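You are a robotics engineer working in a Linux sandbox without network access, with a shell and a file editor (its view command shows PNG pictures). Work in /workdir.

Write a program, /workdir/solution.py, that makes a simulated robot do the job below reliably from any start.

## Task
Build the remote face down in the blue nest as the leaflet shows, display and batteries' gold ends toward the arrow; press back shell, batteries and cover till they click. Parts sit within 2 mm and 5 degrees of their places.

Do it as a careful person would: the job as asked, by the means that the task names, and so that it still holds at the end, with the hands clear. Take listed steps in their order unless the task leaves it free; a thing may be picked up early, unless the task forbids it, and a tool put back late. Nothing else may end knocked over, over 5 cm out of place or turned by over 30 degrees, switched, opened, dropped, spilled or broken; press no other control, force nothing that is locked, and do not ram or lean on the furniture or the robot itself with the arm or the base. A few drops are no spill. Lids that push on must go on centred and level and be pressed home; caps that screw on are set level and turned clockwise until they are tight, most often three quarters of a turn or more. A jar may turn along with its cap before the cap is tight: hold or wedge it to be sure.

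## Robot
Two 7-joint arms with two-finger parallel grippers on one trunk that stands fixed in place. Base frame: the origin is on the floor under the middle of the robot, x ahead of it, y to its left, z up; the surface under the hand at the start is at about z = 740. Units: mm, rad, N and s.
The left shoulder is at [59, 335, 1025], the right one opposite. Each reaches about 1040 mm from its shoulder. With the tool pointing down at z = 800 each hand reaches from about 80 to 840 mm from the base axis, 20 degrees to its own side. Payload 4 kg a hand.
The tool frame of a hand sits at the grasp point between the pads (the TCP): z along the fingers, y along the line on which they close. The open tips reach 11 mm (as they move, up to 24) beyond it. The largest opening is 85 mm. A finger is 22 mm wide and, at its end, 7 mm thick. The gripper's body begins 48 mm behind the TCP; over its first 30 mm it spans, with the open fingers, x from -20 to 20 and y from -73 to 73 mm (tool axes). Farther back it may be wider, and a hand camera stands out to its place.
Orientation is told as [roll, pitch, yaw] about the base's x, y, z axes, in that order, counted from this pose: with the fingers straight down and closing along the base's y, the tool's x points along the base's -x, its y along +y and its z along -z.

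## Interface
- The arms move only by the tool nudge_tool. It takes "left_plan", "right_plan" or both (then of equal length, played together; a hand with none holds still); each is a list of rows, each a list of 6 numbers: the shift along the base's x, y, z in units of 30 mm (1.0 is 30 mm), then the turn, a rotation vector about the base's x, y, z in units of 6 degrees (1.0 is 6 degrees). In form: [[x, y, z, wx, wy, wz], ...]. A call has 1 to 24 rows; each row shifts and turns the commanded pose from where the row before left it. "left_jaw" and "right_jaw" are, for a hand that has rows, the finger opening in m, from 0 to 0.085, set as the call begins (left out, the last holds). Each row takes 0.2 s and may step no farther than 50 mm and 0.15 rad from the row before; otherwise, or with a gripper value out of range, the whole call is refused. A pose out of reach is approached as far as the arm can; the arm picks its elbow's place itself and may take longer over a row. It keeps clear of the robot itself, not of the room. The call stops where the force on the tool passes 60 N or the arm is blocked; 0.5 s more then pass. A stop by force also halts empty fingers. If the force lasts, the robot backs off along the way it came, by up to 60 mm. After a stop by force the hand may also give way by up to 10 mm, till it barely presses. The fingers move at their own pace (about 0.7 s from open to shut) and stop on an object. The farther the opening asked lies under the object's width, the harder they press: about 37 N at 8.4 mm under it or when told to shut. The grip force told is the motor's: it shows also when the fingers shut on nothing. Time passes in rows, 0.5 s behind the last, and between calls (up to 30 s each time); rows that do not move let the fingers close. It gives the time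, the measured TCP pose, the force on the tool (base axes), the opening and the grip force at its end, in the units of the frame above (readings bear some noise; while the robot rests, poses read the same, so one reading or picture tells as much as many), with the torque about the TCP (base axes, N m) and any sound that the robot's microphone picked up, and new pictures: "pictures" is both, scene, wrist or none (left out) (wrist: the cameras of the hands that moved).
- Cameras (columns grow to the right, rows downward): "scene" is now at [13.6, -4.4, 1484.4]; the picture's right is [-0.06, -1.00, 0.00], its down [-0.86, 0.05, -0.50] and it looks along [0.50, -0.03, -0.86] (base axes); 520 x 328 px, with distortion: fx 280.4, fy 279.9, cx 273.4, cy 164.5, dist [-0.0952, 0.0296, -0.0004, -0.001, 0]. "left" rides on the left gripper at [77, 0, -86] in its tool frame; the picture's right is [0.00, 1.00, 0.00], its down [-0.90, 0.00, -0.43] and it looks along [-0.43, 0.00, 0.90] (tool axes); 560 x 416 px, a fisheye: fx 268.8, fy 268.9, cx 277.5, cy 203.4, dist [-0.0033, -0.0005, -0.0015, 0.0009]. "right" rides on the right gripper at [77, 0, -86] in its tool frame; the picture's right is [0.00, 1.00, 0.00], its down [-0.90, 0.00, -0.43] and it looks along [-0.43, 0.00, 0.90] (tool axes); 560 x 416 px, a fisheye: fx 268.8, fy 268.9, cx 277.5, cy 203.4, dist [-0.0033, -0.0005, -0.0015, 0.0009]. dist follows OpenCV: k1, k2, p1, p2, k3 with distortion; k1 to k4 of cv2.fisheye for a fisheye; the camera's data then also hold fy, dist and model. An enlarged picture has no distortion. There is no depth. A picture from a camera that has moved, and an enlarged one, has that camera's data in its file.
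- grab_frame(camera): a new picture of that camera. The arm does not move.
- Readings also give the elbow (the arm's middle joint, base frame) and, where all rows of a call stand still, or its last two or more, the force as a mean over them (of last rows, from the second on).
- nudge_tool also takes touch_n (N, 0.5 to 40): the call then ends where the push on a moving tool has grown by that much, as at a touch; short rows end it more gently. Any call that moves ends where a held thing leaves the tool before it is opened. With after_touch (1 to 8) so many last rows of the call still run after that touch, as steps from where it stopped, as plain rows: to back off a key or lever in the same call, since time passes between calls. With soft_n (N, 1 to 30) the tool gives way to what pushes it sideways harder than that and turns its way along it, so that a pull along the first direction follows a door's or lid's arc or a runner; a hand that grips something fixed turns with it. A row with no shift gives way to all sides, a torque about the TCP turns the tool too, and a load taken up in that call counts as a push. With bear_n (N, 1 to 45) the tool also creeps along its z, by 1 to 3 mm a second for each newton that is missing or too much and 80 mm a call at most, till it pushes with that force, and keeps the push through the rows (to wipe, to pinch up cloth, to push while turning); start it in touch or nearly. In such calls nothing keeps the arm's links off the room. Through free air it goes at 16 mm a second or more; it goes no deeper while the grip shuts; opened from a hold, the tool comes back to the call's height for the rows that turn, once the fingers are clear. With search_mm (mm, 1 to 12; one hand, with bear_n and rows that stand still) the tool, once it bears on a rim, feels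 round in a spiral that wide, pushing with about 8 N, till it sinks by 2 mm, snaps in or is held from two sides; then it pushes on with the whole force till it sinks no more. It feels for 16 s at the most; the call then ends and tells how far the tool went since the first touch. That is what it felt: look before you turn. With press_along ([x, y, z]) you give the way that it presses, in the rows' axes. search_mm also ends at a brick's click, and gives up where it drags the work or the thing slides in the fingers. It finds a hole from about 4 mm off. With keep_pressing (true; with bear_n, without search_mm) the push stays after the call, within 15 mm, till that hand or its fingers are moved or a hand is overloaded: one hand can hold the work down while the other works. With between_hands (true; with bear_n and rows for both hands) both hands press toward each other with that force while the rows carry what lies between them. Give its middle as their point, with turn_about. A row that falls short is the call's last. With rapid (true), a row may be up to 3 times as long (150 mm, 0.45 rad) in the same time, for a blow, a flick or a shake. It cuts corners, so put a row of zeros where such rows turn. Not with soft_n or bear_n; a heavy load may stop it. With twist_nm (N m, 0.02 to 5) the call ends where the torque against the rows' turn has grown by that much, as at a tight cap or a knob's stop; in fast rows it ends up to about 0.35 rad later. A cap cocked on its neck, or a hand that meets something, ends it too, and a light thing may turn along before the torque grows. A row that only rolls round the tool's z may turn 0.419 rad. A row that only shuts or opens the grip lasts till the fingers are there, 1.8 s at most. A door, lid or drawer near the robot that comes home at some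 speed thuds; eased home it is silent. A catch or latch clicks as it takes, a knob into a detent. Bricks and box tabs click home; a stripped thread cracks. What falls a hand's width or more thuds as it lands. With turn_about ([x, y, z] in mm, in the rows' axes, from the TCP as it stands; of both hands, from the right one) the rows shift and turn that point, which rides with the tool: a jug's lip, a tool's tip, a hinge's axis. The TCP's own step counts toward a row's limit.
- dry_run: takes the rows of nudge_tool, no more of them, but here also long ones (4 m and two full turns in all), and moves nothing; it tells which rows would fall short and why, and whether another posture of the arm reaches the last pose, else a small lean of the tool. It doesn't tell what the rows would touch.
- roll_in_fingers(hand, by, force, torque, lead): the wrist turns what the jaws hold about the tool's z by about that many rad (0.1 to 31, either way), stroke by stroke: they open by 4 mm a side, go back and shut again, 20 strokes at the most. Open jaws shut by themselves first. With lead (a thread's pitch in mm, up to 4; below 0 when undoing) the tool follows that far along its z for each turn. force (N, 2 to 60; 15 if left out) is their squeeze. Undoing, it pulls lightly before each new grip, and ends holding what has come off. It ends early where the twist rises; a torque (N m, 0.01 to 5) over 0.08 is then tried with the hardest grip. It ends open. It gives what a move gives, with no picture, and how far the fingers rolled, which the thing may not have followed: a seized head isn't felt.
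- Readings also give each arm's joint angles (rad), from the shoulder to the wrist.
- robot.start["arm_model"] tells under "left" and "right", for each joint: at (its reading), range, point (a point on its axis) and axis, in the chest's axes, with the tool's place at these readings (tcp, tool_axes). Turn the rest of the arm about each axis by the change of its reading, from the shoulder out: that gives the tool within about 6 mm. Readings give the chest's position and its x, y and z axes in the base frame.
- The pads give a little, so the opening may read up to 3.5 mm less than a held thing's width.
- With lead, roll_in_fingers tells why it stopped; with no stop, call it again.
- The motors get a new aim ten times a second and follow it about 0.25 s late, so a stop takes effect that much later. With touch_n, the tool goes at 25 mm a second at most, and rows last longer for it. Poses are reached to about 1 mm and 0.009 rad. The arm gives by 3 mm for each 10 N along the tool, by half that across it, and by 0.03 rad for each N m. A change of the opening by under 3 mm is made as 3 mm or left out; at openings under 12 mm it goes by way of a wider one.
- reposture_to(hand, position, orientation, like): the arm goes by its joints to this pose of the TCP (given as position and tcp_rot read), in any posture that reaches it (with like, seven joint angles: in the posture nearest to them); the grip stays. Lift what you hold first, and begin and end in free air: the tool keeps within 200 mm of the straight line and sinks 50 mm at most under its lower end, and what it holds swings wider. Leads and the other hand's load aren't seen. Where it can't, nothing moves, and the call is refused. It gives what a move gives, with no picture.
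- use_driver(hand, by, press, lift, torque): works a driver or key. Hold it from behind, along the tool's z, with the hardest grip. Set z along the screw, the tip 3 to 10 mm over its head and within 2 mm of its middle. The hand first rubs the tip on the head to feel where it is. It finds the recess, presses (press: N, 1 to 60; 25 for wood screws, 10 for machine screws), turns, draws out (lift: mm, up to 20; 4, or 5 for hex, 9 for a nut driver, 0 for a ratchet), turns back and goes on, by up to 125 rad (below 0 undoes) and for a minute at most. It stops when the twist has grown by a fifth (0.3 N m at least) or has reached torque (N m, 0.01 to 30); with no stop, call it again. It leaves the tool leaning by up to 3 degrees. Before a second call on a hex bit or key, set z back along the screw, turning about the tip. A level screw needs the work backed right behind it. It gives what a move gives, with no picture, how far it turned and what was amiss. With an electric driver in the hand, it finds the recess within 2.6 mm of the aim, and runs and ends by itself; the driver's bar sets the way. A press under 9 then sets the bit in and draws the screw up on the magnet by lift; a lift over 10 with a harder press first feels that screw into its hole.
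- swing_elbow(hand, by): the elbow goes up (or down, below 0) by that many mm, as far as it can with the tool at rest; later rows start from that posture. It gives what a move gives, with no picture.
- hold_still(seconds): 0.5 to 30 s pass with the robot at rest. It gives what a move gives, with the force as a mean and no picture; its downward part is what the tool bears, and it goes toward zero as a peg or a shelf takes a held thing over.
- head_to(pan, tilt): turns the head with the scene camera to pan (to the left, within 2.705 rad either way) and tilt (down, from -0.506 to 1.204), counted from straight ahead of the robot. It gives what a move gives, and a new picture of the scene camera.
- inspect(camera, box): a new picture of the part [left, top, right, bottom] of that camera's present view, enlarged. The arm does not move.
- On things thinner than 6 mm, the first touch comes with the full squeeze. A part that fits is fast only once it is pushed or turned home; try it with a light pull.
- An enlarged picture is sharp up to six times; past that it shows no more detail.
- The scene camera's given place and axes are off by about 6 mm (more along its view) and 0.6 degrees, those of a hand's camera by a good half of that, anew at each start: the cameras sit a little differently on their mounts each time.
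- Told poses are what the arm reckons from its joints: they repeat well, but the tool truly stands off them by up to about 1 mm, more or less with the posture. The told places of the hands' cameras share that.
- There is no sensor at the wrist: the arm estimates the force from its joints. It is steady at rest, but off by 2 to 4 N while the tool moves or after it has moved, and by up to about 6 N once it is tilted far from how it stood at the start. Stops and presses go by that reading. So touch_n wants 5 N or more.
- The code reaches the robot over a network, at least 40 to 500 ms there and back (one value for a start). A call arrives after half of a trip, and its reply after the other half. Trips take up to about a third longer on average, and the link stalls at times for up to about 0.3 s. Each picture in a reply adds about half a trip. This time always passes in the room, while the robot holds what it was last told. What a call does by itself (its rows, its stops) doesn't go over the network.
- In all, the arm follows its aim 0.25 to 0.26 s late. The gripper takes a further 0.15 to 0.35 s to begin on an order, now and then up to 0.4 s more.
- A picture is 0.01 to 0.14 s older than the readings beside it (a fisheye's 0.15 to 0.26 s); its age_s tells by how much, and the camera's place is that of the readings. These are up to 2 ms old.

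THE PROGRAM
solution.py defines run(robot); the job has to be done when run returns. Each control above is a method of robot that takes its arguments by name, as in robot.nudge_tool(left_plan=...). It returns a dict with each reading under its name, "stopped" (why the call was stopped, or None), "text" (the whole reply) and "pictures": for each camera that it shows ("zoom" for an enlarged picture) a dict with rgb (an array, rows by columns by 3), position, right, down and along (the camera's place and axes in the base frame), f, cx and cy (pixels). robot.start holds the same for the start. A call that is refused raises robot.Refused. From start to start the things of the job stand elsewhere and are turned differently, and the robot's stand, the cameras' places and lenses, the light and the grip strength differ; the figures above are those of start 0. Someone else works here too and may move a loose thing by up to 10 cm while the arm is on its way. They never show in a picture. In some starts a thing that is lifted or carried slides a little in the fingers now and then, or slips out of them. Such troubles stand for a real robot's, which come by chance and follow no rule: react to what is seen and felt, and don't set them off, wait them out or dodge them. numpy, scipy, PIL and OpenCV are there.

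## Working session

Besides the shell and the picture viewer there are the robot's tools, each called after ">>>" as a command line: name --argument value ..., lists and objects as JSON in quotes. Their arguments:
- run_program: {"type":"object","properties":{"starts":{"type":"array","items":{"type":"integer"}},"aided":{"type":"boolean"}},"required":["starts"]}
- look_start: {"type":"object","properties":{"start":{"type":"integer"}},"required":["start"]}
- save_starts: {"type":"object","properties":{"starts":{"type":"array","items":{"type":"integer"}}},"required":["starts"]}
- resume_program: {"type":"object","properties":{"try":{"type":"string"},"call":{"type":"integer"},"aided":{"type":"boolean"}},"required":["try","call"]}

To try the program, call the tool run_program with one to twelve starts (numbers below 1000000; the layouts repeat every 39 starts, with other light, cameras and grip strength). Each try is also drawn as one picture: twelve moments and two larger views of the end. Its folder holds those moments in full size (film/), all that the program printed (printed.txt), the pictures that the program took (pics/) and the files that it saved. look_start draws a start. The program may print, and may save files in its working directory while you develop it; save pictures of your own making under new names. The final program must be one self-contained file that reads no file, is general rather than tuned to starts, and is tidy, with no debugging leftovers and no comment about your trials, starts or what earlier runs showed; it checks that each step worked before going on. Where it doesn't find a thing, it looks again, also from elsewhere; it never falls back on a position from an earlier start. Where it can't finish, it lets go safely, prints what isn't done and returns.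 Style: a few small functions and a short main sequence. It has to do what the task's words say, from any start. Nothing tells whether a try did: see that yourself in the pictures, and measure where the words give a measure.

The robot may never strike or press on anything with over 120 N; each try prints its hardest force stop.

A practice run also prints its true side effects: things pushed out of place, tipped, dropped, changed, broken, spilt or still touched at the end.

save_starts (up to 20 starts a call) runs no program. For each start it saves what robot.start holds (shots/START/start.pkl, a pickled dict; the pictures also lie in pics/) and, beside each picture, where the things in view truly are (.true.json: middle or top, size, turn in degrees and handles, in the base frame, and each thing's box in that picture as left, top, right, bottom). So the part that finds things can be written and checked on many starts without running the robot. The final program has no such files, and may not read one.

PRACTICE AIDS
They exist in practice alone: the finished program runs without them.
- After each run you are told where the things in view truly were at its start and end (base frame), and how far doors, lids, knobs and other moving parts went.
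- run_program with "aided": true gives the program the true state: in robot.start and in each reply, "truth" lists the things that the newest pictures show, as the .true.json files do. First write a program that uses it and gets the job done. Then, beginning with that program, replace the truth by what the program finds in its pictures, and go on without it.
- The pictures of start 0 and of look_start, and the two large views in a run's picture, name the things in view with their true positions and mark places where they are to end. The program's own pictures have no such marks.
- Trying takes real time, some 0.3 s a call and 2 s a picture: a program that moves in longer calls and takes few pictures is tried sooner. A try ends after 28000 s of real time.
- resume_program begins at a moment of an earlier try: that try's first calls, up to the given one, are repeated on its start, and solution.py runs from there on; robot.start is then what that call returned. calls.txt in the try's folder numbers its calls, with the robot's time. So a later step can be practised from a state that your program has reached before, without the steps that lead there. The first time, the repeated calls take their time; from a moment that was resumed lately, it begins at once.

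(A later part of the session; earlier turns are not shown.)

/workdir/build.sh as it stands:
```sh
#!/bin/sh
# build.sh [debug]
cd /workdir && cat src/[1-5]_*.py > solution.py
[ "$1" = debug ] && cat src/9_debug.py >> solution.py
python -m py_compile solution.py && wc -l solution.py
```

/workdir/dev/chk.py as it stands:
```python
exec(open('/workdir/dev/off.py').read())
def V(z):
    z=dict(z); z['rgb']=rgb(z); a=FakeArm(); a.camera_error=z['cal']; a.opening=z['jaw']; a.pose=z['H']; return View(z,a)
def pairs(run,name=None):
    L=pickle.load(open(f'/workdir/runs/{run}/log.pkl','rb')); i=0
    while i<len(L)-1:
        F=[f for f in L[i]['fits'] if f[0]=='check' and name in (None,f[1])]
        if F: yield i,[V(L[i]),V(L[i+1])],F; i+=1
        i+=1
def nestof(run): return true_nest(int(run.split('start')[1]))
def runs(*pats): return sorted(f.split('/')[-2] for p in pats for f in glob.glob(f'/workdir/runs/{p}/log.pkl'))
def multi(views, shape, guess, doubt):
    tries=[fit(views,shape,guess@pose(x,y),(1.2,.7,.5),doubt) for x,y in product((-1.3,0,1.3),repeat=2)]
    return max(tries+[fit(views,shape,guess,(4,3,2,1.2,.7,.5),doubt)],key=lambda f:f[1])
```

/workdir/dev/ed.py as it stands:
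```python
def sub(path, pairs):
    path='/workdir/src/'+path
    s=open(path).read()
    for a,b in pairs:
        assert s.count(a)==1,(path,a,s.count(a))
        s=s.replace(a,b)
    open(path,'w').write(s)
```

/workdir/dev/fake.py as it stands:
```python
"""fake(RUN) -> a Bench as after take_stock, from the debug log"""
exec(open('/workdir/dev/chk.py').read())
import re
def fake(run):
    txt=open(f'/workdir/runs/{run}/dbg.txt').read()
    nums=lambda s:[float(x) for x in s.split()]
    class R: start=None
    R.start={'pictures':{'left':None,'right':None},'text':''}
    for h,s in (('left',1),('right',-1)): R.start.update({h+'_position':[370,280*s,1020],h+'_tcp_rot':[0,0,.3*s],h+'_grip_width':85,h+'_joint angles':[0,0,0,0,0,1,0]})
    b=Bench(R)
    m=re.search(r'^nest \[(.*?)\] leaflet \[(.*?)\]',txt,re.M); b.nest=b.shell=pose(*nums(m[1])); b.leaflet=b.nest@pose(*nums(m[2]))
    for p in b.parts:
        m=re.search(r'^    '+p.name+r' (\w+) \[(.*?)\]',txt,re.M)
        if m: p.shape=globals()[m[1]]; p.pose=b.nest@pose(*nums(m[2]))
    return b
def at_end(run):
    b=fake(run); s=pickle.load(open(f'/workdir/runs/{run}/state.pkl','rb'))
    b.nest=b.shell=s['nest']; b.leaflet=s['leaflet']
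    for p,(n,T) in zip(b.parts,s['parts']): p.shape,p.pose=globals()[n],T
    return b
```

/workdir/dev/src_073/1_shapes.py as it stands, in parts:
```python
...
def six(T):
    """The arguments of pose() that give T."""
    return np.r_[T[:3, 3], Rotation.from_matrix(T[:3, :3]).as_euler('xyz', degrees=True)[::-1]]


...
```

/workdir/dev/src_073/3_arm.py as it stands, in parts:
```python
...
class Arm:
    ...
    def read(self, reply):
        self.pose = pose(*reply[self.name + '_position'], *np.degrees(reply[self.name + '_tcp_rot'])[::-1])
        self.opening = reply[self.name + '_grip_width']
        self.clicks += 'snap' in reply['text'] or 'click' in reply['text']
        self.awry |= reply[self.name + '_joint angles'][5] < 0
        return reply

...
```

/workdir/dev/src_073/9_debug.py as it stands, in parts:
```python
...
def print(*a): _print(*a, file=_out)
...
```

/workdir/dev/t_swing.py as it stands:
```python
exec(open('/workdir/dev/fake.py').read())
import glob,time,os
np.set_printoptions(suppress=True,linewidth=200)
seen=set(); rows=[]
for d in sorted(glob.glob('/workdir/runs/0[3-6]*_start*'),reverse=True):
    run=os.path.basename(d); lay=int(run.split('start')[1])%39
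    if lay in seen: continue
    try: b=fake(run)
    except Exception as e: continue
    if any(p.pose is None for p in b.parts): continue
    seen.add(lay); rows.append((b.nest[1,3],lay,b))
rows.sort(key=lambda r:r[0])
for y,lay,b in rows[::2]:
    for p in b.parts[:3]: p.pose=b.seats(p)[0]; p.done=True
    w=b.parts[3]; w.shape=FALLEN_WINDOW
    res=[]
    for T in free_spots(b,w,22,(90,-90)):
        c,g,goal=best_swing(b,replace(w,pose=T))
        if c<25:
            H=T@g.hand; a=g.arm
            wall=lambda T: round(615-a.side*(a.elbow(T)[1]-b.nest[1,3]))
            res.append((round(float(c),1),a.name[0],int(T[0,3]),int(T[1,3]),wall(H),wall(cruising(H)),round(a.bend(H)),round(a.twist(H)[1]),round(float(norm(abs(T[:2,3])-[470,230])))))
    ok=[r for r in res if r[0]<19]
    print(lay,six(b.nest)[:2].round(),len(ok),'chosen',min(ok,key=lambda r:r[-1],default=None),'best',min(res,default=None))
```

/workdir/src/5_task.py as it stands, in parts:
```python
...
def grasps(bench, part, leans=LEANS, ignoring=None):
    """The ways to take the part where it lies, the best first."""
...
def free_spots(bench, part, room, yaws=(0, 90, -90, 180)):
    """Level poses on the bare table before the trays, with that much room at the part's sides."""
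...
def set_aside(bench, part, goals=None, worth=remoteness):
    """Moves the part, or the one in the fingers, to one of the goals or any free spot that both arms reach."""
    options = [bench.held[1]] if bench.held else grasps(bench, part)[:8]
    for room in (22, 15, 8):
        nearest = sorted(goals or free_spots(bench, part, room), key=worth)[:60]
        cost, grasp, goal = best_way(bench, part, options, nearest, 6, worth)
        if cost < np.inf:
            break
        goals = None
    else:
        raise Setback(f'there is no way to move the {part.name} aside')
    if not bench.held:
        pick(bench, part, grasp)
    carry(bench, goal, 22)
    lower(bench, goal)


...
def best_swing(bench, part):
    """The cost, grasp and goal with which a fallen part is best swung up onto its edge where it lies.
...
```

```bash
cd /workdir; cut -c1-220 runs/076_start241/dbg.txt | head -130
```

```text
nest [625.29  60.07 752.    -0.13   0.     0.  ] leaflet [ 164.5 -104.4  -10.5  -14.9    0.     0. ]
locate infrared window 
      fit check FALLEN_WINDOW [0, 1] q0.92 [  34.9 -289.    -6.9   97.2   -0.6   -2.5] d [-0.4 -0.4  1.1  1.1  0.5  0.1]
      => infrared window FALLEN_WINDOW [  35.1 -289.    -8.    97.2    0.     0. ] 
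slide infrared window 
      mv r t1448 [  35.9 -287.6   21.7  -83.1   11.9   -0.1] miss [0.9 0.  8.3] F [-1.0, 0.1, 1.5] w 0.0 16.8 stopped in row 7 (right hand): the force on the tool changed by as much as was asked; the   
      mv r t1455 [  21.5 -287.3   21.6  -82.9   11.9    0.3] miss [1.6 0.3 2.4] F [2.8, 0.1, 5.1] w 0.0 16.2   
locate infrared window 
      fit check FALLEN_WINDOW [2, 3] q0.92 [  18.7 -288.4   -8.5   97.7   -0.4    0. ] d [ 0.9  1.3 -0.5  0.5 -0.4  0. ]
      => infrared window FALLEN_WINDOW [  18.7 -288.3   -8.    97.7    0.     0. ] 
stand_up infrared window 
  set_aside infrared window 
    pick infrared window ('right', array([ 0. , -0. , 24.7, 90. ,  0. ,  0. ]), 11, np.float64(-0.2))
      fit pick FALLEN_WINDOW [4] q0.98 [  18.2 -287.9   -8.    97.7    0.     0. ] d [0.4 0.5 0.  0.  0.  0. ]
      mv r t1471 [  18.3 -288.    16.6 -172.3    0.     0. ] miss [ 0.1 -0.1  0.6] F [0.2, -1.2, 4.7] w 16.8 0.1   
      mv r t1473 [  18.6 -288.4   16.7 -172.3    0.1   -0.3] miss  F [-0.4, -1.8, 4.9] w 11.3 25.5   
      mv r t1483 [-164.2 -305.5   12.6   90.2    0.2   -0.5] miss [0.2 0.2 2.9] F [1.4, -0.6, 1.6] w 11.3 24.6 stopped in row 13 (right hand): the force on the tool changed by as much as was asked; the  
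      mv r t1484 [-164.2 -305.5   12.6   90.2    0.2   -0.5] miss  F [1.5, -0.3, 1.1] w 15.9 0.0   
locate infrared window 
      fit check FALLEN_WINDOW [5, 6] q0.97 [-164.  -304.9  -12.2    0.2    0.4   -0.5] d [ 0.3  0.5 -0.2  0.   0.4 -0.5]
      => infrared window FALLEN_WINDOW [-164.  -305.   -12.     0.2    0.     0. ] 
stand_up infrared window 
  set_aside infrared window 
    pick infrared window ('right', array([ 0. ,  0. , 24.7, 90. ,  0. ,  0. ]), 11, np.float64(-0.2))
      fit pick FALLEN_WINDOW [7] q0.99 [-164.1 -305.2  -12.     0.2   -0.     0. ] d [-0.2 -0.2  0.   0.  -0.   0. ]
      mv r t1499 [-164.  -305.3   12.4   90.2    0.1   -0.2] miss [ 0.1 -0.2  0.4] F [-0.3, -0.6, 1.1] w 16.8 0.0 stopped in row 8 (right hand): the force on the tool changed by as much as was asked; the   
      mv r t1501 [-164.  -305.3   12.5   90.2    0.1   -0.2] miss  F [-0.2, -0.9, 0.8] w 10.7 16.5   
      mv r t1503 [-163.5 -304.7   37.5   90.3   -0.1    0. ] miss [0.9 0.9 3. ] F [1.4, 2.3, 2.3] w 4.1 0.1 stopped in row 1 (right hand): the held thing left the tool; the commanded pose is now the  
Setback: the right arm did not get through: stopped in row 1 (right hand): the held thing left the tool; the commanded pose is now the measured one
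locate infrared window 
      fit check FALLEN_WINDOW [8, 9] q0.13 [-170.2 -305.3  -12.7    3.5   -0.1    0. ] d [-6.6 -0.7 -6.7  3.2 -0.1  0. ]
      fit check FALLEN_WINDOW [8, 9] q0.93 [-179.  -305.7  -12.1   -0.6   -0.1    0.7] d [-0.1 -0.  -0.1  0.1 -0.   0.3]
      fit check WINDOW [8, 9] q0.55 [-177.4 -306.9  -14.9    0.     0.4    0.7] d [-1.2  0.  -0.1  0.1  0.5  0.2]
      => infrared window FALLEN_WINDOW [-179.  -305.7  -12.    -0.6    0.     0. ] 
stand_up infrared window 
  set_aside infrared window 
    pick infrared window ('right', array([ -2.5,   0. ,  24.6, 180. ,   0. ,   0. ]), 18, np.float64(-0.1))
      fit pick FALLEN_WINDOW [10] q1.00 [-178.8 -305.8  -12.    -0.5    0.    -0. ] d [ 0.2 -0.1 -0.   0.1  0.  -0. ]
      mv r t1520 [-180.5 -305.7   12.2  179.4    0.3   -0.1] miss [0.8 0.1 1. ] F [2.5, -0.4, 3.5] w 23.5 0.0   
      mv r t1522 [-180.4 -306.1   12.5  179.5    0.4    0. ] miss  F [2.3, -0.2, 4.8] w 18.0 17.8   
      mv r t1531 [-164.5 -306.7   12.3  -89.7    0.4   -0. ] miss [-0.2  0.3  2.8] F [4.4, 0.2, 2.1] w 18.0 17.7 stopped in row 13 (right hand): the force on the tool changed by as much as was asked; the  
      mv r t1532 [-164.5 -306.7   12.3  -89.7    0.4   -0. ] miss  F [4.4, 0.2, 1.5] w 23.2 0.0   
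locate infrared window 
      fit check FALLEN_WINDOW [11, 12] q0.90 [-164.4 -305.1  -11.7   90.5   -0.    -0.3] d [ 0.3  0.1  0.3  0.4 -0.  -0.3]
      => infrared window FALLEN_WINDOW [-164.4 -305.2  -12.    90.5    0.     0. ] 
stand_up infrared window 
  set_aside infrared window 
    pick infrared window ('right', array([ 0. ,  0. , 24.7, 90. ,  0. ,  0. ]), 11, np.float64(-0.2))
      fit pick FALLEN_WINDOW [13] q0.99 [-164.6 -304.8  -12.    90.5    0.     0. ] d [0.4 0.1 0.  0.  0.  0. ]
      mv r t1548 [-164.3 -304.8   12.5 -179.5    0.     0.1] miss [ 0.3 -0.   0.5] F [-0.2, -1.2, 3.2] w 17.1 0.2   
      mv r t1550 [-164.3 -304.9   12.5 -179.5    0.1    0.1] miss  F [0.3, -1.8, 2.5] w 11.3 20.6   
      mv r t1559 [-164.1 -305.9   12.5   90.    -0.1   -0.1] miss [ 0.2 -0.2  3. ] F [2.3, -0.2, 1.2] w 10.7 19.9 stopped in row 13 (right hand): the force on the tool changed by as much as was asked; the  
      mv r t1560 [-164.1 -305.9   12.5   90.    -0.1   -0.1] miss  F [2.3, -0.2, 0.7] w 15.9 0.1   
locate infrared window 
      fit check FALLEN_WINDOW [14, 15] q0.94 [-164.4 -305.5  -12.7   -1.1   -0.1   -0.4] d [-0.1 -0.1 -0.7 -1.3 -0.1 -0.4]
      => infrared window FALLEN_WINDOW [-164.3 -305.6  -12.    -1.1    0.     0. ] 
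stand_up infrared window 
  set_aside infrared window 
    pick infrared window ('right', array([ 0. ,  0. , 24.7, 90. ,  0. ,  0. ]), 11, np.float64(-0.2))
      fit pick FALLEN_WINDOW [16] q0.99 [-164.3 -305.5  -12.    -1.2   -0.     0. ] d [ 0.   0.1  0.  -0.1 -0.   0. ]
      mv r t1575 [-163.9 -305.2   12.4   88.6   -0.1   -0.1] miss [0.4 0.3 0.4] F [3.5, 0.8, 4.5] w 17.1 0.0   
      mv r t1577 [-164.1 -305.2   12.6   88.6   -0.1    0. ] miss  F [2.9, 0.1, 3.3] w 11.3 19.8   
      mv r t1583 [-164.7 -304.7   12.7   90.    -0.2    0.2] miss [-0.4  0.4  3.1] F [1.9, 0.6, 2.5] w 11.3 19.8 stopped in row 13 (right hand): the force on the tool changed by as much as was asked; the  
      mv r t1585 [-164.7 -304.7   12.7   90.    -0.2    0.2] miss  F [2.2, 0.6, 2.1] w 15.9 0.0   
locate infrared window 
      fit check FALLEN_WINDOW [17, 18] q0.89 [-165.1 -305.1  -12.7    0.1   -0.3    0.3] d [-0.8  0.3 -0.7 -0.  -0.3  0.3]
      => infrared window FALLEN_WINDOW [-164.9 -305.1  -12.     0.1    0.     0. ] 
stand_up infrared window 
  set_aside infrared window 
    pick infrared window ('right', array([ 0. ,  0. , 24.7, 90. ,  0. ,  0. ]), 11, np.float64(-0.2))
      fit pick FALLEN_WINDOW [19] q1.00 [-164.7 -305.   -12.     0.1    0.     0. ] d [ 0.3  0.2  0.  -0.   0.   0. ]
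      mv r t1603 [-164.4 -304.5   12.4   90.     0.2    0.1] miss [0.3 0.4 0.4] F [1.1, -0.7, 4.4] w 17.1 0.0   
      mv r t1606 [-164.5 -304.5   12.5   90.     0.2    0.1] miss  F [1.5, -0.6, 2.2] w 10.7 22.8   
      mv r t1612 [-164.  -305.2   12.6   90.     0.2    0.1] miss [ 0.3 -0.2  3.1] F [2.9, -0.1, 2.4] w 10.7 22.8 stopped in row 13 (right hand): the force on the tool changed by as much as was asked; the  
      mv r t1613 [-164.  -305.1   12.6   90.     0.2    0.1] miss  F [3.4, 0.1, 2.1] w 15.9 0.0   
locate infrared window 
      fit check FALLEN_WINDOW [20, 21] q0.87 [-164.3 -304.7  -13.8   -0.6   -0.2   -0.5] d [ 0.   0.8 -1.8 -0.7 -0.2 -0.5]
      => infrared window FALLEN_WINDOW [-164.1 -305.   -12.    -0.6    0.     0. ] 
stand_up infrared window 
  set_aside infrared window 
    pick infrared window ('right', array([ 0. ,  0. , 24.7, 90. ,  0. ,  0. ]), 11, np.float64(-0.2))
      fit pick FALLEN_WINDOW [22] q0.98 [-164.8 -305.3  -12.    -0.6   -0.     0. ] d [-0.7 -0.3  0.  -0.1 -0.   0. ]
      mv r t1628 [-164.2 -305.4   12.5   89.2   -0.1    0.2] miss [ 0.6 -0.1  0.5] F [2.1, 0.3, 2.1] w 16.8 0.0   
      mv r t1630 [-164.2 -305.4   12.6   89.2   -0.1    0.2] miss  F [0.6, 1.3, 1.8] w 10.7 16.7   
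      mv r t1644 [-164.2 -305.8   12.5    0.1   -0.3    0.2] miss [ 0.2 -0.3  2.9] F [-1.5, -0.9, 1.6] w 10.7 17.3 stopped in row 13 (right hand): the force on the tool changed by as much as was asked; the  
      mv r t1646 [-164.4 -305.8   12.7    0.1    0.     0.2] miss  F [1.2, -1.6, 1.7] w 16.5 0.1   
locate infrared window 
      fit check FALLEN_WINDOW [23, 24] q0.81 [-164.  -305.5  -11.   -90.2   -0.2    0.2] d [ 0.1  0.3  1.  -0.3 -0.2  0.2]
      => infrared window FALLEN_WINDOW [-163.8 -305.6  -12.   -90.2    0.     0. ] 
stand_up infrared window 
  set_aside infrared window 
    pick infrared window ('right', array([ 0. ,  0. , 24.7, 90. ,  0. ,  0. ]), 11, np.float64(-0.2))
      fit pick FALLEN_WINDOW [25] q1.00 [-163.6 -305.7  -12.   -90.1    0.    -0. ] d [ 0.2  0.2 -0.   0.1  0.  -0. ]
      mv r t1659 [-163.4 -305.7   12.4   -0.2    0.2    0. ] miss [ 0.2 -0.   0.4] F [1.8, -1.1, 2.9] w 17.1 0.0   
      mv r t1661 [-163.2 -305.1   12.7   -0.     0.1   -0.1] miss  F [1.5, -0.7, 4.4] w 10.7 20.8   
      mv r t1676 [-164.1 -304.9   12.7   90.4    0.2   -0.4] miss [0.3 0.1 3. ] F [1.8, 1.4, 2.8] w 10.7 20.2 stopped in row 13 (right hand): the force on the tool changed by as much as was asked; the  
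      mv r t1677 [-164.1 -304.8   12.9   90.     0.2   -0.1] miss  F [1.6, -0.3, 0.8] w 15.9 0.0   
locate infrared window 
      fit check FALLEN_WINDOW [26, 27] q0.89 [-164.2 -305.4  -13.2   -0.6   -0.1   -0.5] d [ 0.1  0.  -1.2 -0.7 -0.1 -0.5]
      => infrared window FALLEN_WINDOW [-164.1 -305.6  -12.    -0.6    0.     0. ] 
stand_up infrared window 
  set_aside infrared window 
    pick infrared window ('right', array([ 0. ,  0. , 24.7, 90. ,  0. ,  0. ]), 11, np.float64(-0.2))
      fit pick FALLEN_WINDOW [28] q1.00 [-164.1 -306.1  -12.    -0.6   -0.     0. ] d [ 0.  -0.5  0.  -0.  -0.   0. ]
      mv r t1692 [-163.7 -305.9   12.5   89.5   -0.4   -0.3] miss [0.4 0.2 0.5] F [1.8, -0.4, 2.4] w 16.5 0.1   
      mv r t1694 [-164.7 -305.9   12.3   89.5   -0.3   -0.2] miss  F [0.4, -0.4, 4.8] w 11.3 18.5   
      mv r t1708 [-164.2 -305.3   12.7    0.    -0.4   -0.1] miss [-0.1  0.   3.4] F [1.3, -0.5, 1.1] w 10.7 18.3 stopped in row 13 (right hand): the force on the tool changed by as much as was asked; the  
      mv r t1710 [-164.2 -305.4   12.7    0.    -0.4   -0.1] miss  F [2.0, -1.0, 0.9] w 15.9 0.0   
locate infrared window 
      fit check FALLEN_WINDOW [29, 30] q0.92 [-163.6 -305.4  -11.4  -90.1   -0.2   -0.4] d [-0.   0.7  0.6 -0.3 -0.2 -0.4]
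      => infrared window FALLEN_WINDOW [-163.5 -305.4  -12.   -90.1    0.     0. ] 
stand_up infrared window 
  set_aside infrared window 
    pick infrared window ('right', array([ 0. ,  0. , 24.7, 90. ,  0. ,  0. ]), 11, np.float64(-0.2))
      fit pick FALLEN_WINDOW [31] q0.94 [-163.3 -305.6  -12.   -90.2    0.    -0. ] d [ 0.2  0.2 -0.  -0.   0.  -0. ]
      mv r t1724 [-163.4 -305.6   12.6   -0.    -0.1   -0.3] miss [-0.1 -0.   0.6] F [2.3, -1.9, 3.0] w 17.1 0.1   
      mv r t1726 [-163.4 -305.6   12.7   -0.     0.    -0.3] miss  F [2.0, -1.9, 2.3] w 10.7 20.0   
      mv r t1740 [-164.1 -305.3   12.5   90.     0.    -0.4] miss [0.3 0.2 2.8] F [0.9, -0.2, 5.6] w 10.7 20.5   
      mv r t1742 [-164.  -305.4   12.6   90.     0.1   -0.4] miss  F [0.9, 0.1, -0.7] w 15.9 0.2   
locate infrared window 
      fit check FALLEN_WINDOW [32, 33] q0.90 [-164.  -305.7  -12.4   -0.7   -0.1   -0.2] d [ 0.3 -0.3 -0.4 -0.8 -0.1 -0.2]
      => infrared window FALLEN_WINDOW [-164.  -305.8  -12.    -0.7    0.     0. ] 
stand_up infrared window 
  set_aside infrared window 
    pick infrared window ('right', array([ 0. ,  0. , 24.7, 90. ,  0. ,  0. ]), 11, np.float64(-0.2))
      fit pick FALLEN_WINDOW [34] q1.00 [-164.6 -306.2  -12.    -0.7   -0.     0. ] d [-0.6 -0.5  0.  -0.1 -0.   0. ]
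      mv r t1756 [-164.6 -306.5   12.5   89.2   -0.1    0.1] miss [-0.  -0.3  0.5] F [1.5, -0.6, 3.4] w 17.1 0.0   
      mv r t1759 [-164.4 -305.7   12.6   89.2   -0.1   -0.3] miss  F [0.2, 0.7, 4.1] w 10.7 20.6   
      mv r t1765 [-164.  -304.6   12.6   90.     0.1   -0.4] miss [0.4 0.3 3. ] F [2.5, -0.1, 2.9] w 10.7 21.0 stopped in row 13 (right hand): the force on the tool changed by as much as was asked; the  
      mv r t1766 [-164.  -304.6   12.6   90.     0.1   -0.4] miss  F [2.4, -0.2, 2.7] w 15.9 0.1   
```

```bash
cd /workdir; cat > dev/t_swing2.py <<'E'
exec(open('/workdir/dev/fake.py').read())
np.set_printoptions(suppress=True,linewidth=200)
b=at_end('076_start241'); w=b.parts[3]
for p in b.parts: print(p.name,six(p.pose).round())
print(six(b.nest),six(b.leaflet))
for empty in (0,1):
    if empty:
        for p in b.parts[4:]: p.pose=None
    res=[]
    for T in free_spots(b,w,22,(90,-90)):
        c,g,goal=best_swing(b,replace(w,pose=T,failed=[]))
        if c<40: res.append((round(float(c),1),g.arm.name[0],int(T[0,3]),int(T[1,3])))
    print(empty,len(res),sorted(set(res))[:40])
E
python dev/t_swing2.py; python dev/t_swing.py
```

```text
front shell [625.  60. 751.  -0.  -0.   0.]
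display [671.  61. 752.  -1.  -1.   0.]
keypad [612.  61. 751.  -0.  -0.  -0.]
infrared window [ 460. -245.  740.  180.    0.    0.]
circuit board [688. 465. 739. 150.  -0.   1.]
back shell [ 410. -185.  739.  -98.    0.   -2.]
first battery [ 577. -230.  757.   -0.   -0.    0.]
second battery [ 577. -156.  757.    0.   -1.    0.]
battery cover [460. -35. 740.   0.   0.   0.]
[625.29  60.07 752.    -0.13   0.     0.  ] [789.51 -44.76 741.5  -15.     0.     0.  ]
0 18 [(15.1, 'l', 355, 315), (15.1, 'l', 390, 315), (15.1, 'l', 425, 315), (15.2, 'l', 355, 280), (15.2, 'l', 390, 245), (15.2, 'l', 390, 280), (15.2, 'l', 425, 245), (15.2, 'l', 425, 280), (15.3, 'l', 460, 210)]
1 40 [(15.1, 'l', 355, 315), (15.1, 'l', 390, 315), (15.1, 'l', 425, 315), (15.1, 'r', 355, -315), (15.2, 'l', 355, 280), (15.2, 'l', 390, 245), (15.2, 'l', 390, 280), (15.2, 'l', 425, 245), (15.2, 'l', 425, 280), (15.2, 'r', 355, -280), (15.2, 'r', 390, -280), (15.2, 'r', 390, -245), (15.2, 'r', 425, -280), (15.2, 'r', 425, -245), (15.3, 'l', 460, 210), (15.3, 'r', 390, -210), (15.3, 'r', 425, -210), (15.4, 'r', 355, -175), (15.4, 'r', 390, -175), (15.4, 'r', 425, -175)]
5 [675. -90.] 74 chosen (15.2, 'r', 474, -245, 764, 763, 71, 313, 16) best (15.1, 'l', 369, 315, 602, 597, 47, 316, 131)
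23 [625. -39.] 44 chosen (15.2, 'r', 424, -245, 726, 724, 67, 317, 47) best (15.1, 'l', 354, 315, 656, 650, 47, 317, 143)
19 [675.  10.] 68 chosen (15.2, 'r', 475, -245, 664, 663, 71, 313, 16) best (15.1, 'l', 370, 315, 703, 697, 47, 316, 131)
6 [676.  10.] 54 chosen (15.2, 'r', 475, -245, 663, 663, 71, 313, 16) best (15.1, 'l', 370, 315, 703, 697, 47, 316, 131)
9 [625.  10.] 32 chosen (15.2, 'l', 424, 245, 697, 695, 67, 317, 48) best (15.1, 'l', 354, 315, 705, 699, 47, 317, 143)
28 [625.  10.] 40 chosen (15.2, 'r', 424, -245, 677, 674, 67, 317, 48) best (15.1, 'l', 354, 315, 706, 699, 47, 317, 143)
38 [624.  60.] 34 chosen (15.3, 'l', 459, 210, 740, 739, 79, 317, 23) best (15.1, 'l', 354, 315, 755, 749, 47, 318, 144)
8 [625.  60.] 44 chosen (15.3, 'l', 459, 210, 740, 739, 79, 317, 22) best (15.1, 'l', 354, 315, 755, 749, 47, 317, 143)
20 [725.  60.] 72 chosen (15.2, 'r', 455, -245, 620, 618, 69, 315, 21) best (15.1, 'l', 420, 315, 742, 739, 49, 312, 99)
36 [625.  60.] 18 chosen (15.3, 'l', 459, 210, 740, 740, 79, 317, 22) best (15.1, 'l', 354, 315, 755, 749, 47, 317, 143)
10 [675.  60.] 74 chosen (15.2, 'r', 474, -245, 613, 613, 71, 313, 16) best (15.1, 'l', 369, 315, 753, 747, 47, 316, 131)
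1 [625.  60.] 44 chosen (15.3, 'l', 459, 210, 740, 740, 79, 317, 22) best (15.1, 'l', 354, 315, 756, 749, 47, 317, 143)
11 [625.  61.] 42 chosen (15.3, 'l', 460, 210, 741, 740, 79, 317, 22) best (15.1, 'l', 355, 315, 756, 749, 47, 317, 143)
22 [676. 110.] 74 chosen (15.2, 'r', 475, -245, 564, 563, 71, 313, 16) best (15.1, 'l', 370, 315, 803, 797, 47, 316, 131)
18 [675. 110.] 74 chosen (15.2, 'r', 475, -245, 563, 563, 71, 313, 16) best (15.1, 'l', 370, 315, 803, 797, 47, 316, 131)
33 [725. 110.] 64 chosen (15.2, 'r', 454, -245, 569, 568, 69, 315, 21) best (15.1, 'l', 419, 315, 792, 789, 49, 312, 99)
32 [675. 110.] 56 chosen (15.2, 'r', 475, -245, 563, 563, 71, 313, 16) best (15.1, 'l', 370, 315, 803, 797, 47, 316, 131)
35 [625. 160.] 48 chosen (15.2, 'r', 460, -245, 518, 517, 69, 314, 18) best (15.1, 'l', 355, 315, 855, 849, 47, 317, 143)
26 [625. 160.] 48 chosen (15.2, 'r', 459, -245, 518, 517, 69, 314, 18) best (15.1, 'l', 354, 315, 855, 849, 47, 317, 143)
27 [626. 162.] 48 chosen (15.2, 'r', 460, -245, 516, 515, 69, 314, 18) best (15.1, 'l', 355, 315, 857, 850, 47, 317, 142)
```

```bash
cd /workdir && python - <<'E'
exec(open('dev/ed.py').read())
sub('5_task.py',[
("grasps(bench, part)[:8]","grasps(bench, part)[:16]"),
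("        goals = None\n    else:","        goals, worth = None, remoteness\n    else:")])
E
./build.sh debug; cat dev/resume.py dev/e_241.py >> solution.py; sed -n '/^def set_aside/,/^def fingers_on/p' src/5_task.py
```

```text
1760 solution.py
def set_aside(bench, part, goals=None, worth=remoteness):
    """Moves the part, or the one in the fingers, to one of the goals or any free spot that both arms reach."""
    options = [bench.held[1]] if bench.held else grasps(bench, part)[:16]
    for room in (22, 15, 8):
        nearest = sorted(goals or free_spots(bench, part, room), key=worth)[:60]
        cost, grasp, goal = best_way(bench, part, options, nearest, 6, worth)
        if cost < np.inf:
            break
        goals, worth = None, remoteness
    else:
        raise Setback(f'there is no way to move the {part.name} aside')
    if not bench.held:
        pick(bench, part, grasp)
    carry(bench, goal, 22)
    lower(bench, goal)


def fingers_on(bench, part, x=0):
```

>>> resume_program --try "075_start241" --call 367

```text
start 241: the program ran to its end; ended at 1611 s after 92 calls; force stops 0; side effects: none; picture: runs/077_start241/film.png
truly, at the start (base frame, mm): front shell middle [657.0, 246.0, 756.0], turned 174.0 degrees; rubber keypad middle [639.0, -13.0, 747.0], turned -95.0 degrees; display middle [675.0, 275.0, 754.0], turned -90.0 degrees; circuit board middle [688.0, 465.0, 746.0], turned 60.0 degrees; infrared window middle [691.0, -239.0, 749.0], turned -60.0 degrees; back shell middle [410.0, -185.0, 749.0], turned 173.0 degrees; small battery middle [577.0, -156.0, 757.0], turned -90.0 degrees; small battery middle [577.0, -231.0, 757.0], turned -90.0 degrees; battery cover middle [460.0, 72.0, 743.0], turned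 9.0 degrees; leaflet middle [884.0, -67.0, 873.0], turned -103.0 degrees
truly, at the end (base frame, mm): front shell middle [625.0, 60.0, 756.0], turned -90.0 degrees; rubber keypad middle [612.0, 61.0, 754.0], turned -90.0 degrees; display middle [670.0, 61.0, 755.0], turned -90.0 degrees; circuit board middle [688.0, 465.0, 746.0], turned 60.0 degrees; infrared window middle [697.0, 60.0, 759.0], turned 90.0 degrees; back shell middle [410.0, -185.0, 749.0], turned 173.0 degrees; small battery middle [577.0, -156.0, 757.0], turned -90.0 degrees; small battery middle [577.0, -231.0, 757.0], turned -90.0 degrees; battery cover middle [460.0, -35.0, 743.0], turned -90.0 degrees
Not in place: circuit board, back shell, first battery, seco
```

```bash
cd /workdir; grep -v "fit drift" runs/077_start241/dbg.txt | cut -c1-200 | head -80
```

```text
nest [625.29  60.07 752.    -0.13   0.     0.  ] leaflet [ 164.5 -104.4  -10.5  -14.9    0.     0. ]
locate infrared window 
      fit check FALLEN_WINDOW [0, 1] q0.92 [  34.8 -288.8   -7.5   97.2   -0.6   -2.5] d [-0.2 -0.3  0.5  1.2  0.5  0.1]
      => infrared window FALLEN_WINDOW [  34.9 -288.9   -8.    97.2    0.     0. ] 
slide infrared window 
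      mv r t1448 [  35.4 -287.5   21.8  -82.5   11.7   -0.1] miss [ 0.7 -0.1  8.4] F [-0.1, -0.3, 3.5] w 0.0 16.6 stopped in row 6 (right hand): the force on the tool changed by as much as was asked; 
      mv r t1455 [  20.9 -287.3   21.6  -82.5   11.7    0.3] miss [1.5 0.2 2.3] F [3.7, -0.5, 4.9] w 0.0 16.2   
locate infrared window 
      fit check FALLEN_WINDOW [2, 3] q0.91 [  18.5 -288.5   -8.2   97.8   -0.4   -0.1] d [ 0.5  1.3 -0.2  0.5 -0.4 -0.1]
      => infrared window FALLEN_WINDOW [  18.5 -288.5   -8.    97.8    0.     0. ] 
stand_up infrared window 
  set_aside infrared window 
    pick infrared window ('left', array([ 3.1, -0. , 25.8,  0. , 22. ,  0. ]), 18, np.float64(2.5))
      fit pick FALLEN_WINDOW [4] q1.00 [  18.2 -288.    -8.    97.6    0.     0. ] d [ 0.5  0.2 -0.  -0.1  0.   0. ]
      mv l t1476 [  17.7 -285.    18.3   97.8   21.9    0.3] miss [-0.2 -0.1  1.2] F [-1.6, 1.5, 1.7] w 23.5 0.1   
      mv l t1479 [  18.2 -284.8   18.5   97.8   22.     0.1] miss  F [-1.6, -1.1, 3.0] w 18.0 17.5   
      mv l t1487 [-165.1  153.2   15.8   90.    22.     0.2] miss [0.2 0.4 4.3] F [-2.8, -0.3, 1.9] w 18.0 17.6 stopped in row 13 (left hand): the force on the tool changed by as much as was asked; th
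      mv l t1489 [-165.1  153.2   15.8   90.    22.     0.2] miss  F [-2.8, -0.3, 1.6] w 23.2 0.0   
locate infrared window 
      fit check FALLEN_WINDOW [5, 6] q0.92 [-165.   150.1  -12.3   89.7    0.2   -0. ] d [ 0.5 -0.4 -0.3 -0.5  0.2 -0. ]
      => infrared window FALLEN_WINDOW [-165.   150.   -12.    89.7    0.     0. ] 
stand_up infrared window 
  pick infrared window ('left', array([-19.3,   0. ,  18.4, 180. ,  68. ,   0. ]), 18, np.float64(15.3))
      fit pick FALLEN_WINDOW [7] q1.00 [-165.3  150.   -12.    89.5    0.     0. ] d [-0.   0.3  0.  -0.1  0.   0. ]
      mv l t1508 [-165.5  130.     7.   -90.7   68.1   -0.1] miss [-0.1 -0.7  1.3] F [-0.1, -0.5, 4.7] w 23.5 0.0   
      mv l t1510 [-165.6  130.4    7.1  -90.2   68.     0. ] miss  F [-0.7, 0.5, 5.5] w 18.0 17.3   
      mv l t1519 [-84.3 102.8 151.2 -90.2  67.9  -0.1] miss [-0.5  0.5 -0.8] F [-0.3, 0.9, 1.6] w 18.0 17.3   
      unfold left [541. 163. 903. -90.  68.  -0.] [0.731, 1.192, -0.063, 0.918, -2.292, -1.95, 0.712] None
      mv l t1526 [-164.   164.7   14.7  -89.9  -14.9   -0.2] miss [0.9 0.1 2.4] F [-3.3, -0.7, 2.0] w 18.0 17.3 stopped in row 13 (left hand): the force on the tool changed by as much as was asked; th
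      mv l t1528 [-163.9  164.7   14.7  -89.9  -14.9   -0.2] miss  F [-3.1, -0.8, 1.3] w 23.2 0.1   
locate infrared window 
      mv l t1534 [-164.1  164.4  151.5  -89.9  -14.9   -0.1] miss [ 0.1 -0.  -0.5] F [-2.2, -1.1, 0.3] w 23.2 0.2   
      unfold left [ 400.  270. 1020.   10.    0.   -0.] [-0.279, 0.155, -0.517, 1.801, 0.08, 1.206, 2.705] None
      fit check WINDOW [8, 9] q1.00 [-163.7  149.9  -13.    89.8   -0.5   -0.6] d [-0.1 -1.3 -1.   0.2 -0.5 -0.6]
      => infrared window WINDOW [-163.6  150.1  -12.    89.8    0.     0. ] 
pick infrared window ('left', array([ 0. ,  0. , 29.9, -0. ,  0. ,  0. ]), 18, np.float64(-0.2))
      fit pick WINDOW [10] q1.00 [-163.7  150.5  -12.    89.8    0.    -0. ] d [ 0.4  0.1  0.  -0.   0.  -0. ]
      mv l t1565 [-163.9  150.3   16.7   90.3   -0.2   -0.1] miss [-0.3 -0.2 -0.5] F [-1.8, 0.1, 0.9] w 24.4 0.0   
      mv l t1568 [-163.9  150.3   16.9   90.3   -0.2   -0.1] miss  F [-1.9, 0.1, 0.9] w 18.0 17.1   
insert  
      fit measure_grip WINDOW [11] q0.95 [73.   0.6 28.3  0.2  0.3 -0.2] d [ 0.6  0.   0.   0.1  0.  -0. ]
      fit measure_grip WINDOW [11] q0.91 [70.   0.6 28.5 -0.3  0.9 -0.2] d [-2.4  0.   0.2 -0.4  0.6  0. ]
      fit measure_grip WINDOW [12] q0.97 [72.4 -0.2 12.7 -0.4  0.3 -0.2] d [-0.   0.   0.  -0.1  0.   0. ]
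      fit measure_grip WINDOW [12] q0.93 [72.2 -0.2 12.8 -1.1  0.9 -0.2] d [-0.2 -0.   0.2 -0.8  0.6  0. ]
      mv l t1580 [73.  -0.3 33.   0.2 -0.3 -0.2] miss [ 0.8 -0.5  4.2] F [-2.9, 2.0, 6.0] w 18.0 18.0   
      mv l t1584 [72.7  0.  33.3  0.7 -0.2 -0.1] miss [ 0.5 -0.2  4.5] F [-2.8, -1.6, 1.2] w 18.0 17.8 stopped in row 4 (left hand): the force on the tool changed by as much as was asked; the c  
      mv l t1588 [71.7 -0.4 33.1  0.1 -0.3 -0.2] miss [ 0.1 -0.6  4.3] F [-2.0, 0.2, 3.2] w 18.0 18.2   
      mv l t1592 [73.1  0.3 33.1  0.7 -0.2 -0.1] miss [0.3 0.1 4.3] F [-1.9, -0.2, 2.5] w 18.0 17.5 stopped in row 4 (left hand): the force on the tool changed by as much as was asked; the c  
      mv l t1596 [71.   0.1 30.1  0.2 -0.2 -0.1] miss [-0.  -0.1  1.3] F [-2.1, 0.9, 2.5] w 18.0 17.1 stopped in row 4 (left hand): the force on the tool changed by as much as was asked; the c  
      mv l t1597 [71.   0.1 30.1  0.6 -0.2 -0.1] miss [-0.  -0.1  0. ] F [-2.1, 0.7, 2.9] w 18.0 18.0   
      mv l t1598 [71.   0.1 30.1  0.6 -0.2 -0.1] miss  F [-2.1, 0.7, 2.6] w 23.2 0.2   
locate infrared window 
      fit follow_shell RIM [13, 14] q0.96 [-0.3  0.3 -0.1 -0.1  0.  -0. ] d [-0.4  0.3 -0.2 -0.1 -0.  -0. ]
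      fit check WINDOW [13, 14] q0.99 [71.1 -0.3  1.7  0.4  0.7 -0.4] d [-1.9 -0.5 -0.3  0.4  0.6 -0.4]
      => infrared window WINDOW [71.1 -0.2  1.7  0.4  0.6 -0.3] off [-0.8 -0.5 -0.3  0.5  0.6 -0.3]
Giving up: enough
Not in place: circuit board, back shell, first battery, second battery, battery cover
cpu 3 MB 136 pictures 15 done ['front shell', 'display', 'keypad', 'infrared window']
```

```bash
cd /workdir && ./build.sh debug; mkdir -p dev/src_077 && cp src/*.py dev/src_077/
```

```text
1760 solution.py
```

>>> run_program --starts '[246,247,248,249,250,251,252]'

```text
start 246: the program ran to its end; ended at 803 s after 352 calls; force stops 0; side effects: none; picture: runs/078_start246/film.png
truly, at the start (base frame, mm): front shell middle [672.0, -118.0, 755.0], turned 25.0 degrees; rubber keypad middle [609.0, 113.0, 751.0], turned -98.0 degrees; display middle [675.0, 275.0, 754.0], turned -90.0 degrees; circuit board middle [573.0, 381.0, 755.0], turned 105.0 degrees; infrared window middle [631.0, -245.0, 749.0], turned -117.0 degrees; back shell middle [491.0, -75.0, 751.0], turned 92.0 degrees; small battery middle [577.0, -156.0, 757.0], turned -90.0 degrees; small battery middle [577.0, -231.0, 757.0], turned -90.0 degrees; battery cover middle [379.0, -199.0, 743.0], turned -86.0 degrees; leaflet middle [875.0, 84.0, 873.0], turned -83.0 degrees
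truly, at the end (base frame, mm): front shell middle [625.0, 61.0, 756.0], turned -90.0 degrees; rubber keypad middle [612.0, 61.0, 754.0], turned -90.0 degrees; display middle [671.0, 61.0, 755.0], turned -90.0 degrees; circuit board middle [624.0, 61.0, 763.0], turned -90.0 degrees; infrared window middle [698.0, 61.0, 759.0], turned -90.0 degrees; back shell middle [625.0, 61.0, 765.0], turned -90.0 degrees; small battery middle [579.0, 49.0, 766.0], turned -90.0 degrees; small battery middle [579.0, 73.0, 766.0], turned -90.0 degrees; battery cover middle [580.0, 60.0, 770.0], turned -90.0 degrees
The remote is built.

start 247: the program ran to its end; ended at 744 s after 400 calls; force stops 0; side effects: none; picture: runs/078_start247/film.png
truly, at the start (base frame, mm): front shell middle [711.0, 171.0, 756.0], turned 116.0 degrees; rubber keypad middle [579.0, 188.0, 747.0], turned -5.0 degrees; display middle [722.0, 272.0, 754.0], turned -99.0 degrees; circuit board middle [547.0, 315.0, 749.0], turned -84.0 degrees; infrared window middle [626.0, -193.0, 749.0], turned -105.0 degrees; back shell middle [531.0, -3.0, 751.0], turned -130.0 degrees; small battery middle [627.0, -156.0, 757.0], turned -90.0 degrees; small battery middle [627.0, -231.0, 757.0], turned -90.0 degrees; battery cover middle [678.0, -368.0, 743.0], turned -127.0 degrees
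truly, at the end (base frame, mm): front shell middle [675.0, 61.0, 756.0], turned -90.0 degrees; rubber keypad middle [662.0, 61.0, 754.0], turned -90.0 degrees; display middle [721.0, 60.0, 755.0], turned -90.0 degrees; circuit board middle [674.0, 60.0, 763.0], turned -90.0 degrees; infrared window middle [748.0, 60.0, 759.0], turned -90.0 degrees; back shell middle [675.0, 61.0, 765.0], turned -90.0 degrees; small battery middle [629.0, 49.0, 766.0], turned -90.0 degrees; small battery middle [629.0, 73.0, 766.0], turned -90.0 degrees; battery cover middle [630.0, 61.0, 770.0], turned -90.0 degrees
The remote is built.

start 248: the program ran to its end; ended at 1520 s after 563 calls; force stops 0; side effects: none; picture: runs/078_start248/film.png
truly, at the start (base frame, mm): front shell middle [492.0, 287.0, 744.0], turned 17.0 degrees; rubber keypad middle [563.0, 153.0, 743.0], turned -121.0 degrees; display middle [775.0, 325.0, 754.0], turned -90.0 degrees; circuit board middle [743.0, 310.0, 759.0], turned 119.0 degrees; infrared window middle [722.0, -140.0, 749.0], turned -86.0 degrees; back shell middle [531.0, -65.0, 749.0], turned -148.0 degrees; small battery middle [677.0, -106.0, 757.0], turned -90.0 degrees; small battery middle [677.0, -181.0, 757.0], turned -90.0 degrees; battery cover middle [729.0, 162.0, 753.0], turned 51.0 degrees
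truly, at the end (base frame, mm): front shell middle [725.0, 111.0, 756.0], turned -90.0 degrees; rubber keypad middle [420.0, -70.0, 743.0], turned -89.0 degrees; display middle [770.0, 111.0, 755.0], turned -90.0 degrees; circuit board middle [602.0, 52.0, 746.0], turned -109.0 degrees; infrared window middle [722.0, -140.0, 749.0], turned -86.0 degrees; back shell middle [531.0, -65.0, 749.0], turned -148.0 degrees; small battery middle [677.0, -106.0, 757.0], turned -90.0 degrees; small battery middle [677.0, -181.0, 757.0], turned -90.0 degrees; battery cover middle [453.0, 72.0, 743.0], turned -90.0 degrees
Not in place: keypad, infrared window, circuit board, back s

start 249: the program ran to its end; ended at 873 s after 396 calls; force stops 0; side effects: none; picture: runs/078_start249/film.png
truly, at the start (base frame, mm): front shell middle [732.0, 289.0, 758.0], turned -151.0 degrees; rubber keypad middle [634.0, 125.0, 755.0], turned 96.0 degrees; display middle [732.0, 230.0, 754.0], turned -83.0 degrees; circuit board middle [488.0, 233.0, 746.0], turned 137.0 degrees; infrared window middle [699.0, -263.0, 749.0], turned -123.0 degrees; back shell middle [500.0, 45.0, 749.0], turned -80.0 degrees; small battery middle [627.0, -206.0, 757.0], turned -90.0 degrees; small battery middle [627.0, -281.0, 757.0], turned -90.0 degrees; battery cover middle [506.0, -211.0, 743.0], turned -129.0 degrees
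truly, at the end (base frame, mm): front shell middle [675.0, 11.0, 756.0], turned -90.0 degrees; rubber keypad middle [662.0, 11.0, 754.0], turned -90.0 degrees; display middle [720.0, 10.0, 755.0], turned -90.0 degrees; circuit board middle [674.0, 11.0, 763.0], turned -90.0 degrees; infrared window middle [748.0, 10.0, 759.0], turned -90.0 degrees; back shell middle [675.0, 11.0, 765.0], turned -90.0 degrees; small battery middle [629.0, -1.0, 766.0], turned -91.0 degrees; small battery middle [629.0, 23.0, 766.0], turned -90.0 degrees; battery cover middle [630.0, 11.0, 770.0], turned -90.0 degrees
The remote is built.

start 250: the program ran to its end; ended at 1890 s after 596 calls; force stops 0; side effects: none; picture: runs/078_start250/film.png
truly, at the start (base frame, mm): front shell middle [671.0, 294.0, 756.0], turned -139.0 degrees; rubber keypad middle [601.0, 88.0, 755.0], turned 164.0 degrees; display middle [675.0, 325.0, 754.0], turned -90.0 degrees; circuit board middle [523.0, 399.0, 750.0], turned -19.0 degrees; infrared window middle [622.0, -153.0, 749.0], turned -98.0 degrees; back shell middle [625.0, -25.0, 753.0], turned -90.0 degrees; small battery middle [577.0, -106.0, 757.0], turned -90.0 degrees; small battery middle [577.0, -181.0, 757.0], turned -90.0 degrees; battery cover middle [439.0, -244.0, 743.0], turned -109.0 degrees
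truly, at the end (base frame, mm): front shell middle [625.0, 110.0, 756.0], turned -90.0 degrees; rubber keypad middle [612.0, 110.0, 754.0], turned -90.0 degrees; display middle [670.0, 110.0, 755.0], turned -90.0 degrees; circuit board middle [624.0, 111.0, 763.0], turned -90.0 degrees; infrared window middle [698.0, 111.0, 759.0], turned -90.0 degrees; back shell middle [625.0, 110.0, 765.0], turned -90.0 degrees; small battery middle [579.0, 99.0, 766.0], turned -91.0 degrees; small battery middle [579.0, 123.0, 766.0], turned -91.0 degrees; battery cover middle [580.0, 110.0, 770.0], turned -90.0 degrees
The remote is built.

start 251: the program ran to its end; ended at 825 s after 439 calls; force stops 0; side effects: none; picture: runs/078_start251/film.png
truly, at the start (base frame, mm): front shell middle [722.0, 91.0, 750.0], turned -174.0 degrees; rubber keypad middle [644.0, -24.0, 755.0], turned -177.0 degrees; display middle [678.0, 200.0, 750.0], turned -86.0 degrees; circuit board middle [542.0, 151.0, 757.0], turned -30.0 degrees; infrared window middle [652.0, -319.0, 749.0], turned -108.0 degrees; back shell middle [430.0, -330.0, 749.0], turned -176.0 degrees; small battery middle [577.0, -256.0, 757.0], turned -90.0 degrees; small battery middle [577.0, -331.0, 757.0], turned -90.0 degrees; battery cover middle [735.0, -357.0, 745.0], turned -19.0 degrees
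truly, at the end (base frame, mm): front shell middle [625.0, -40.0, 756.0], turned -90.0 degrees; rubber keypad middle [612.0, -40.0, 754.0], turned -90.0 degrees; display middle [671.0, -40.0, 755.0], turned -90.0 degrees; circuit board middle [624.0, -40.0, 763.0], turned -90.0 degrees; infrared window middle [698.0, -40.0, 759.0], turned -91.0 degrees; back shell middle [625.0, -40.0, 765.0], turned -90.0 degrees; small battery middle [579.0, -52.0, 766.0], turned -89.0 degrees; small battery middle [579.0, -27.0, 766.0], turned -89.0 degrees; battery cover middle [580.0, -40.0, 770.0], turned -90.0 degrees
The remote is built.

start 252: the program ran to its end; ended at 854 s after 432 calls; force stops 0; side effects: none; picture: runs/078_start252/film.png
truly, at the start (base frame, mm): front shell middle [567.0, 180.0, 751.0], turned 140.0 degrees; rubber keypad middle [751.0, 290.0, 753.0], turned 132.0 degrees; display middle [717.0, 323.0, 754.0], turned -91.0 degrees; circuit board middle [640.0, 505.0, 746.0], turned 135.0 degrees; infrared window middle [693.0, -159.0, 749.0], turned -102.0 degrees; back shell middle [648.0, -285.0, 751.0], turned 161.0 degrees; small battery middle [627.0, -106.0, 757.0], turned -90.0 degrees; small battery middle [627.0, -181.0, 757.0], turned -90.0 degrees; battery cover middle [583.0, 15.0, 746.0], turned -176.0 degrees
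truly, at the end (base frame, mm): front shell middle [675.0, 110.0, 756.0], turned -90.0 degrees; rubber keypad middle [662.0, 110.0, 754.0], turned -90.0 degrees; display middle [720.0, 110.0, 755.0], turned -90.0 degrees; circuit board middle [674.0, 110.0, 763.0], turned -90.0 degrees; infrared window middle [748.0, 110.0, 759.0], turned -90.0 degrees; back shell middle [675.0, 110.0, 765.0], turned -90.0 degrees; small battery middle [629.0, 98.0, 766.0], turned -90.0 degrees; small battery middle [629.0, 122.0, 766.0], turned -90.0 degrees; battery cover middle [630.0, 110.0, 770.0], turned -90.0 degrees
The remote is built.
```

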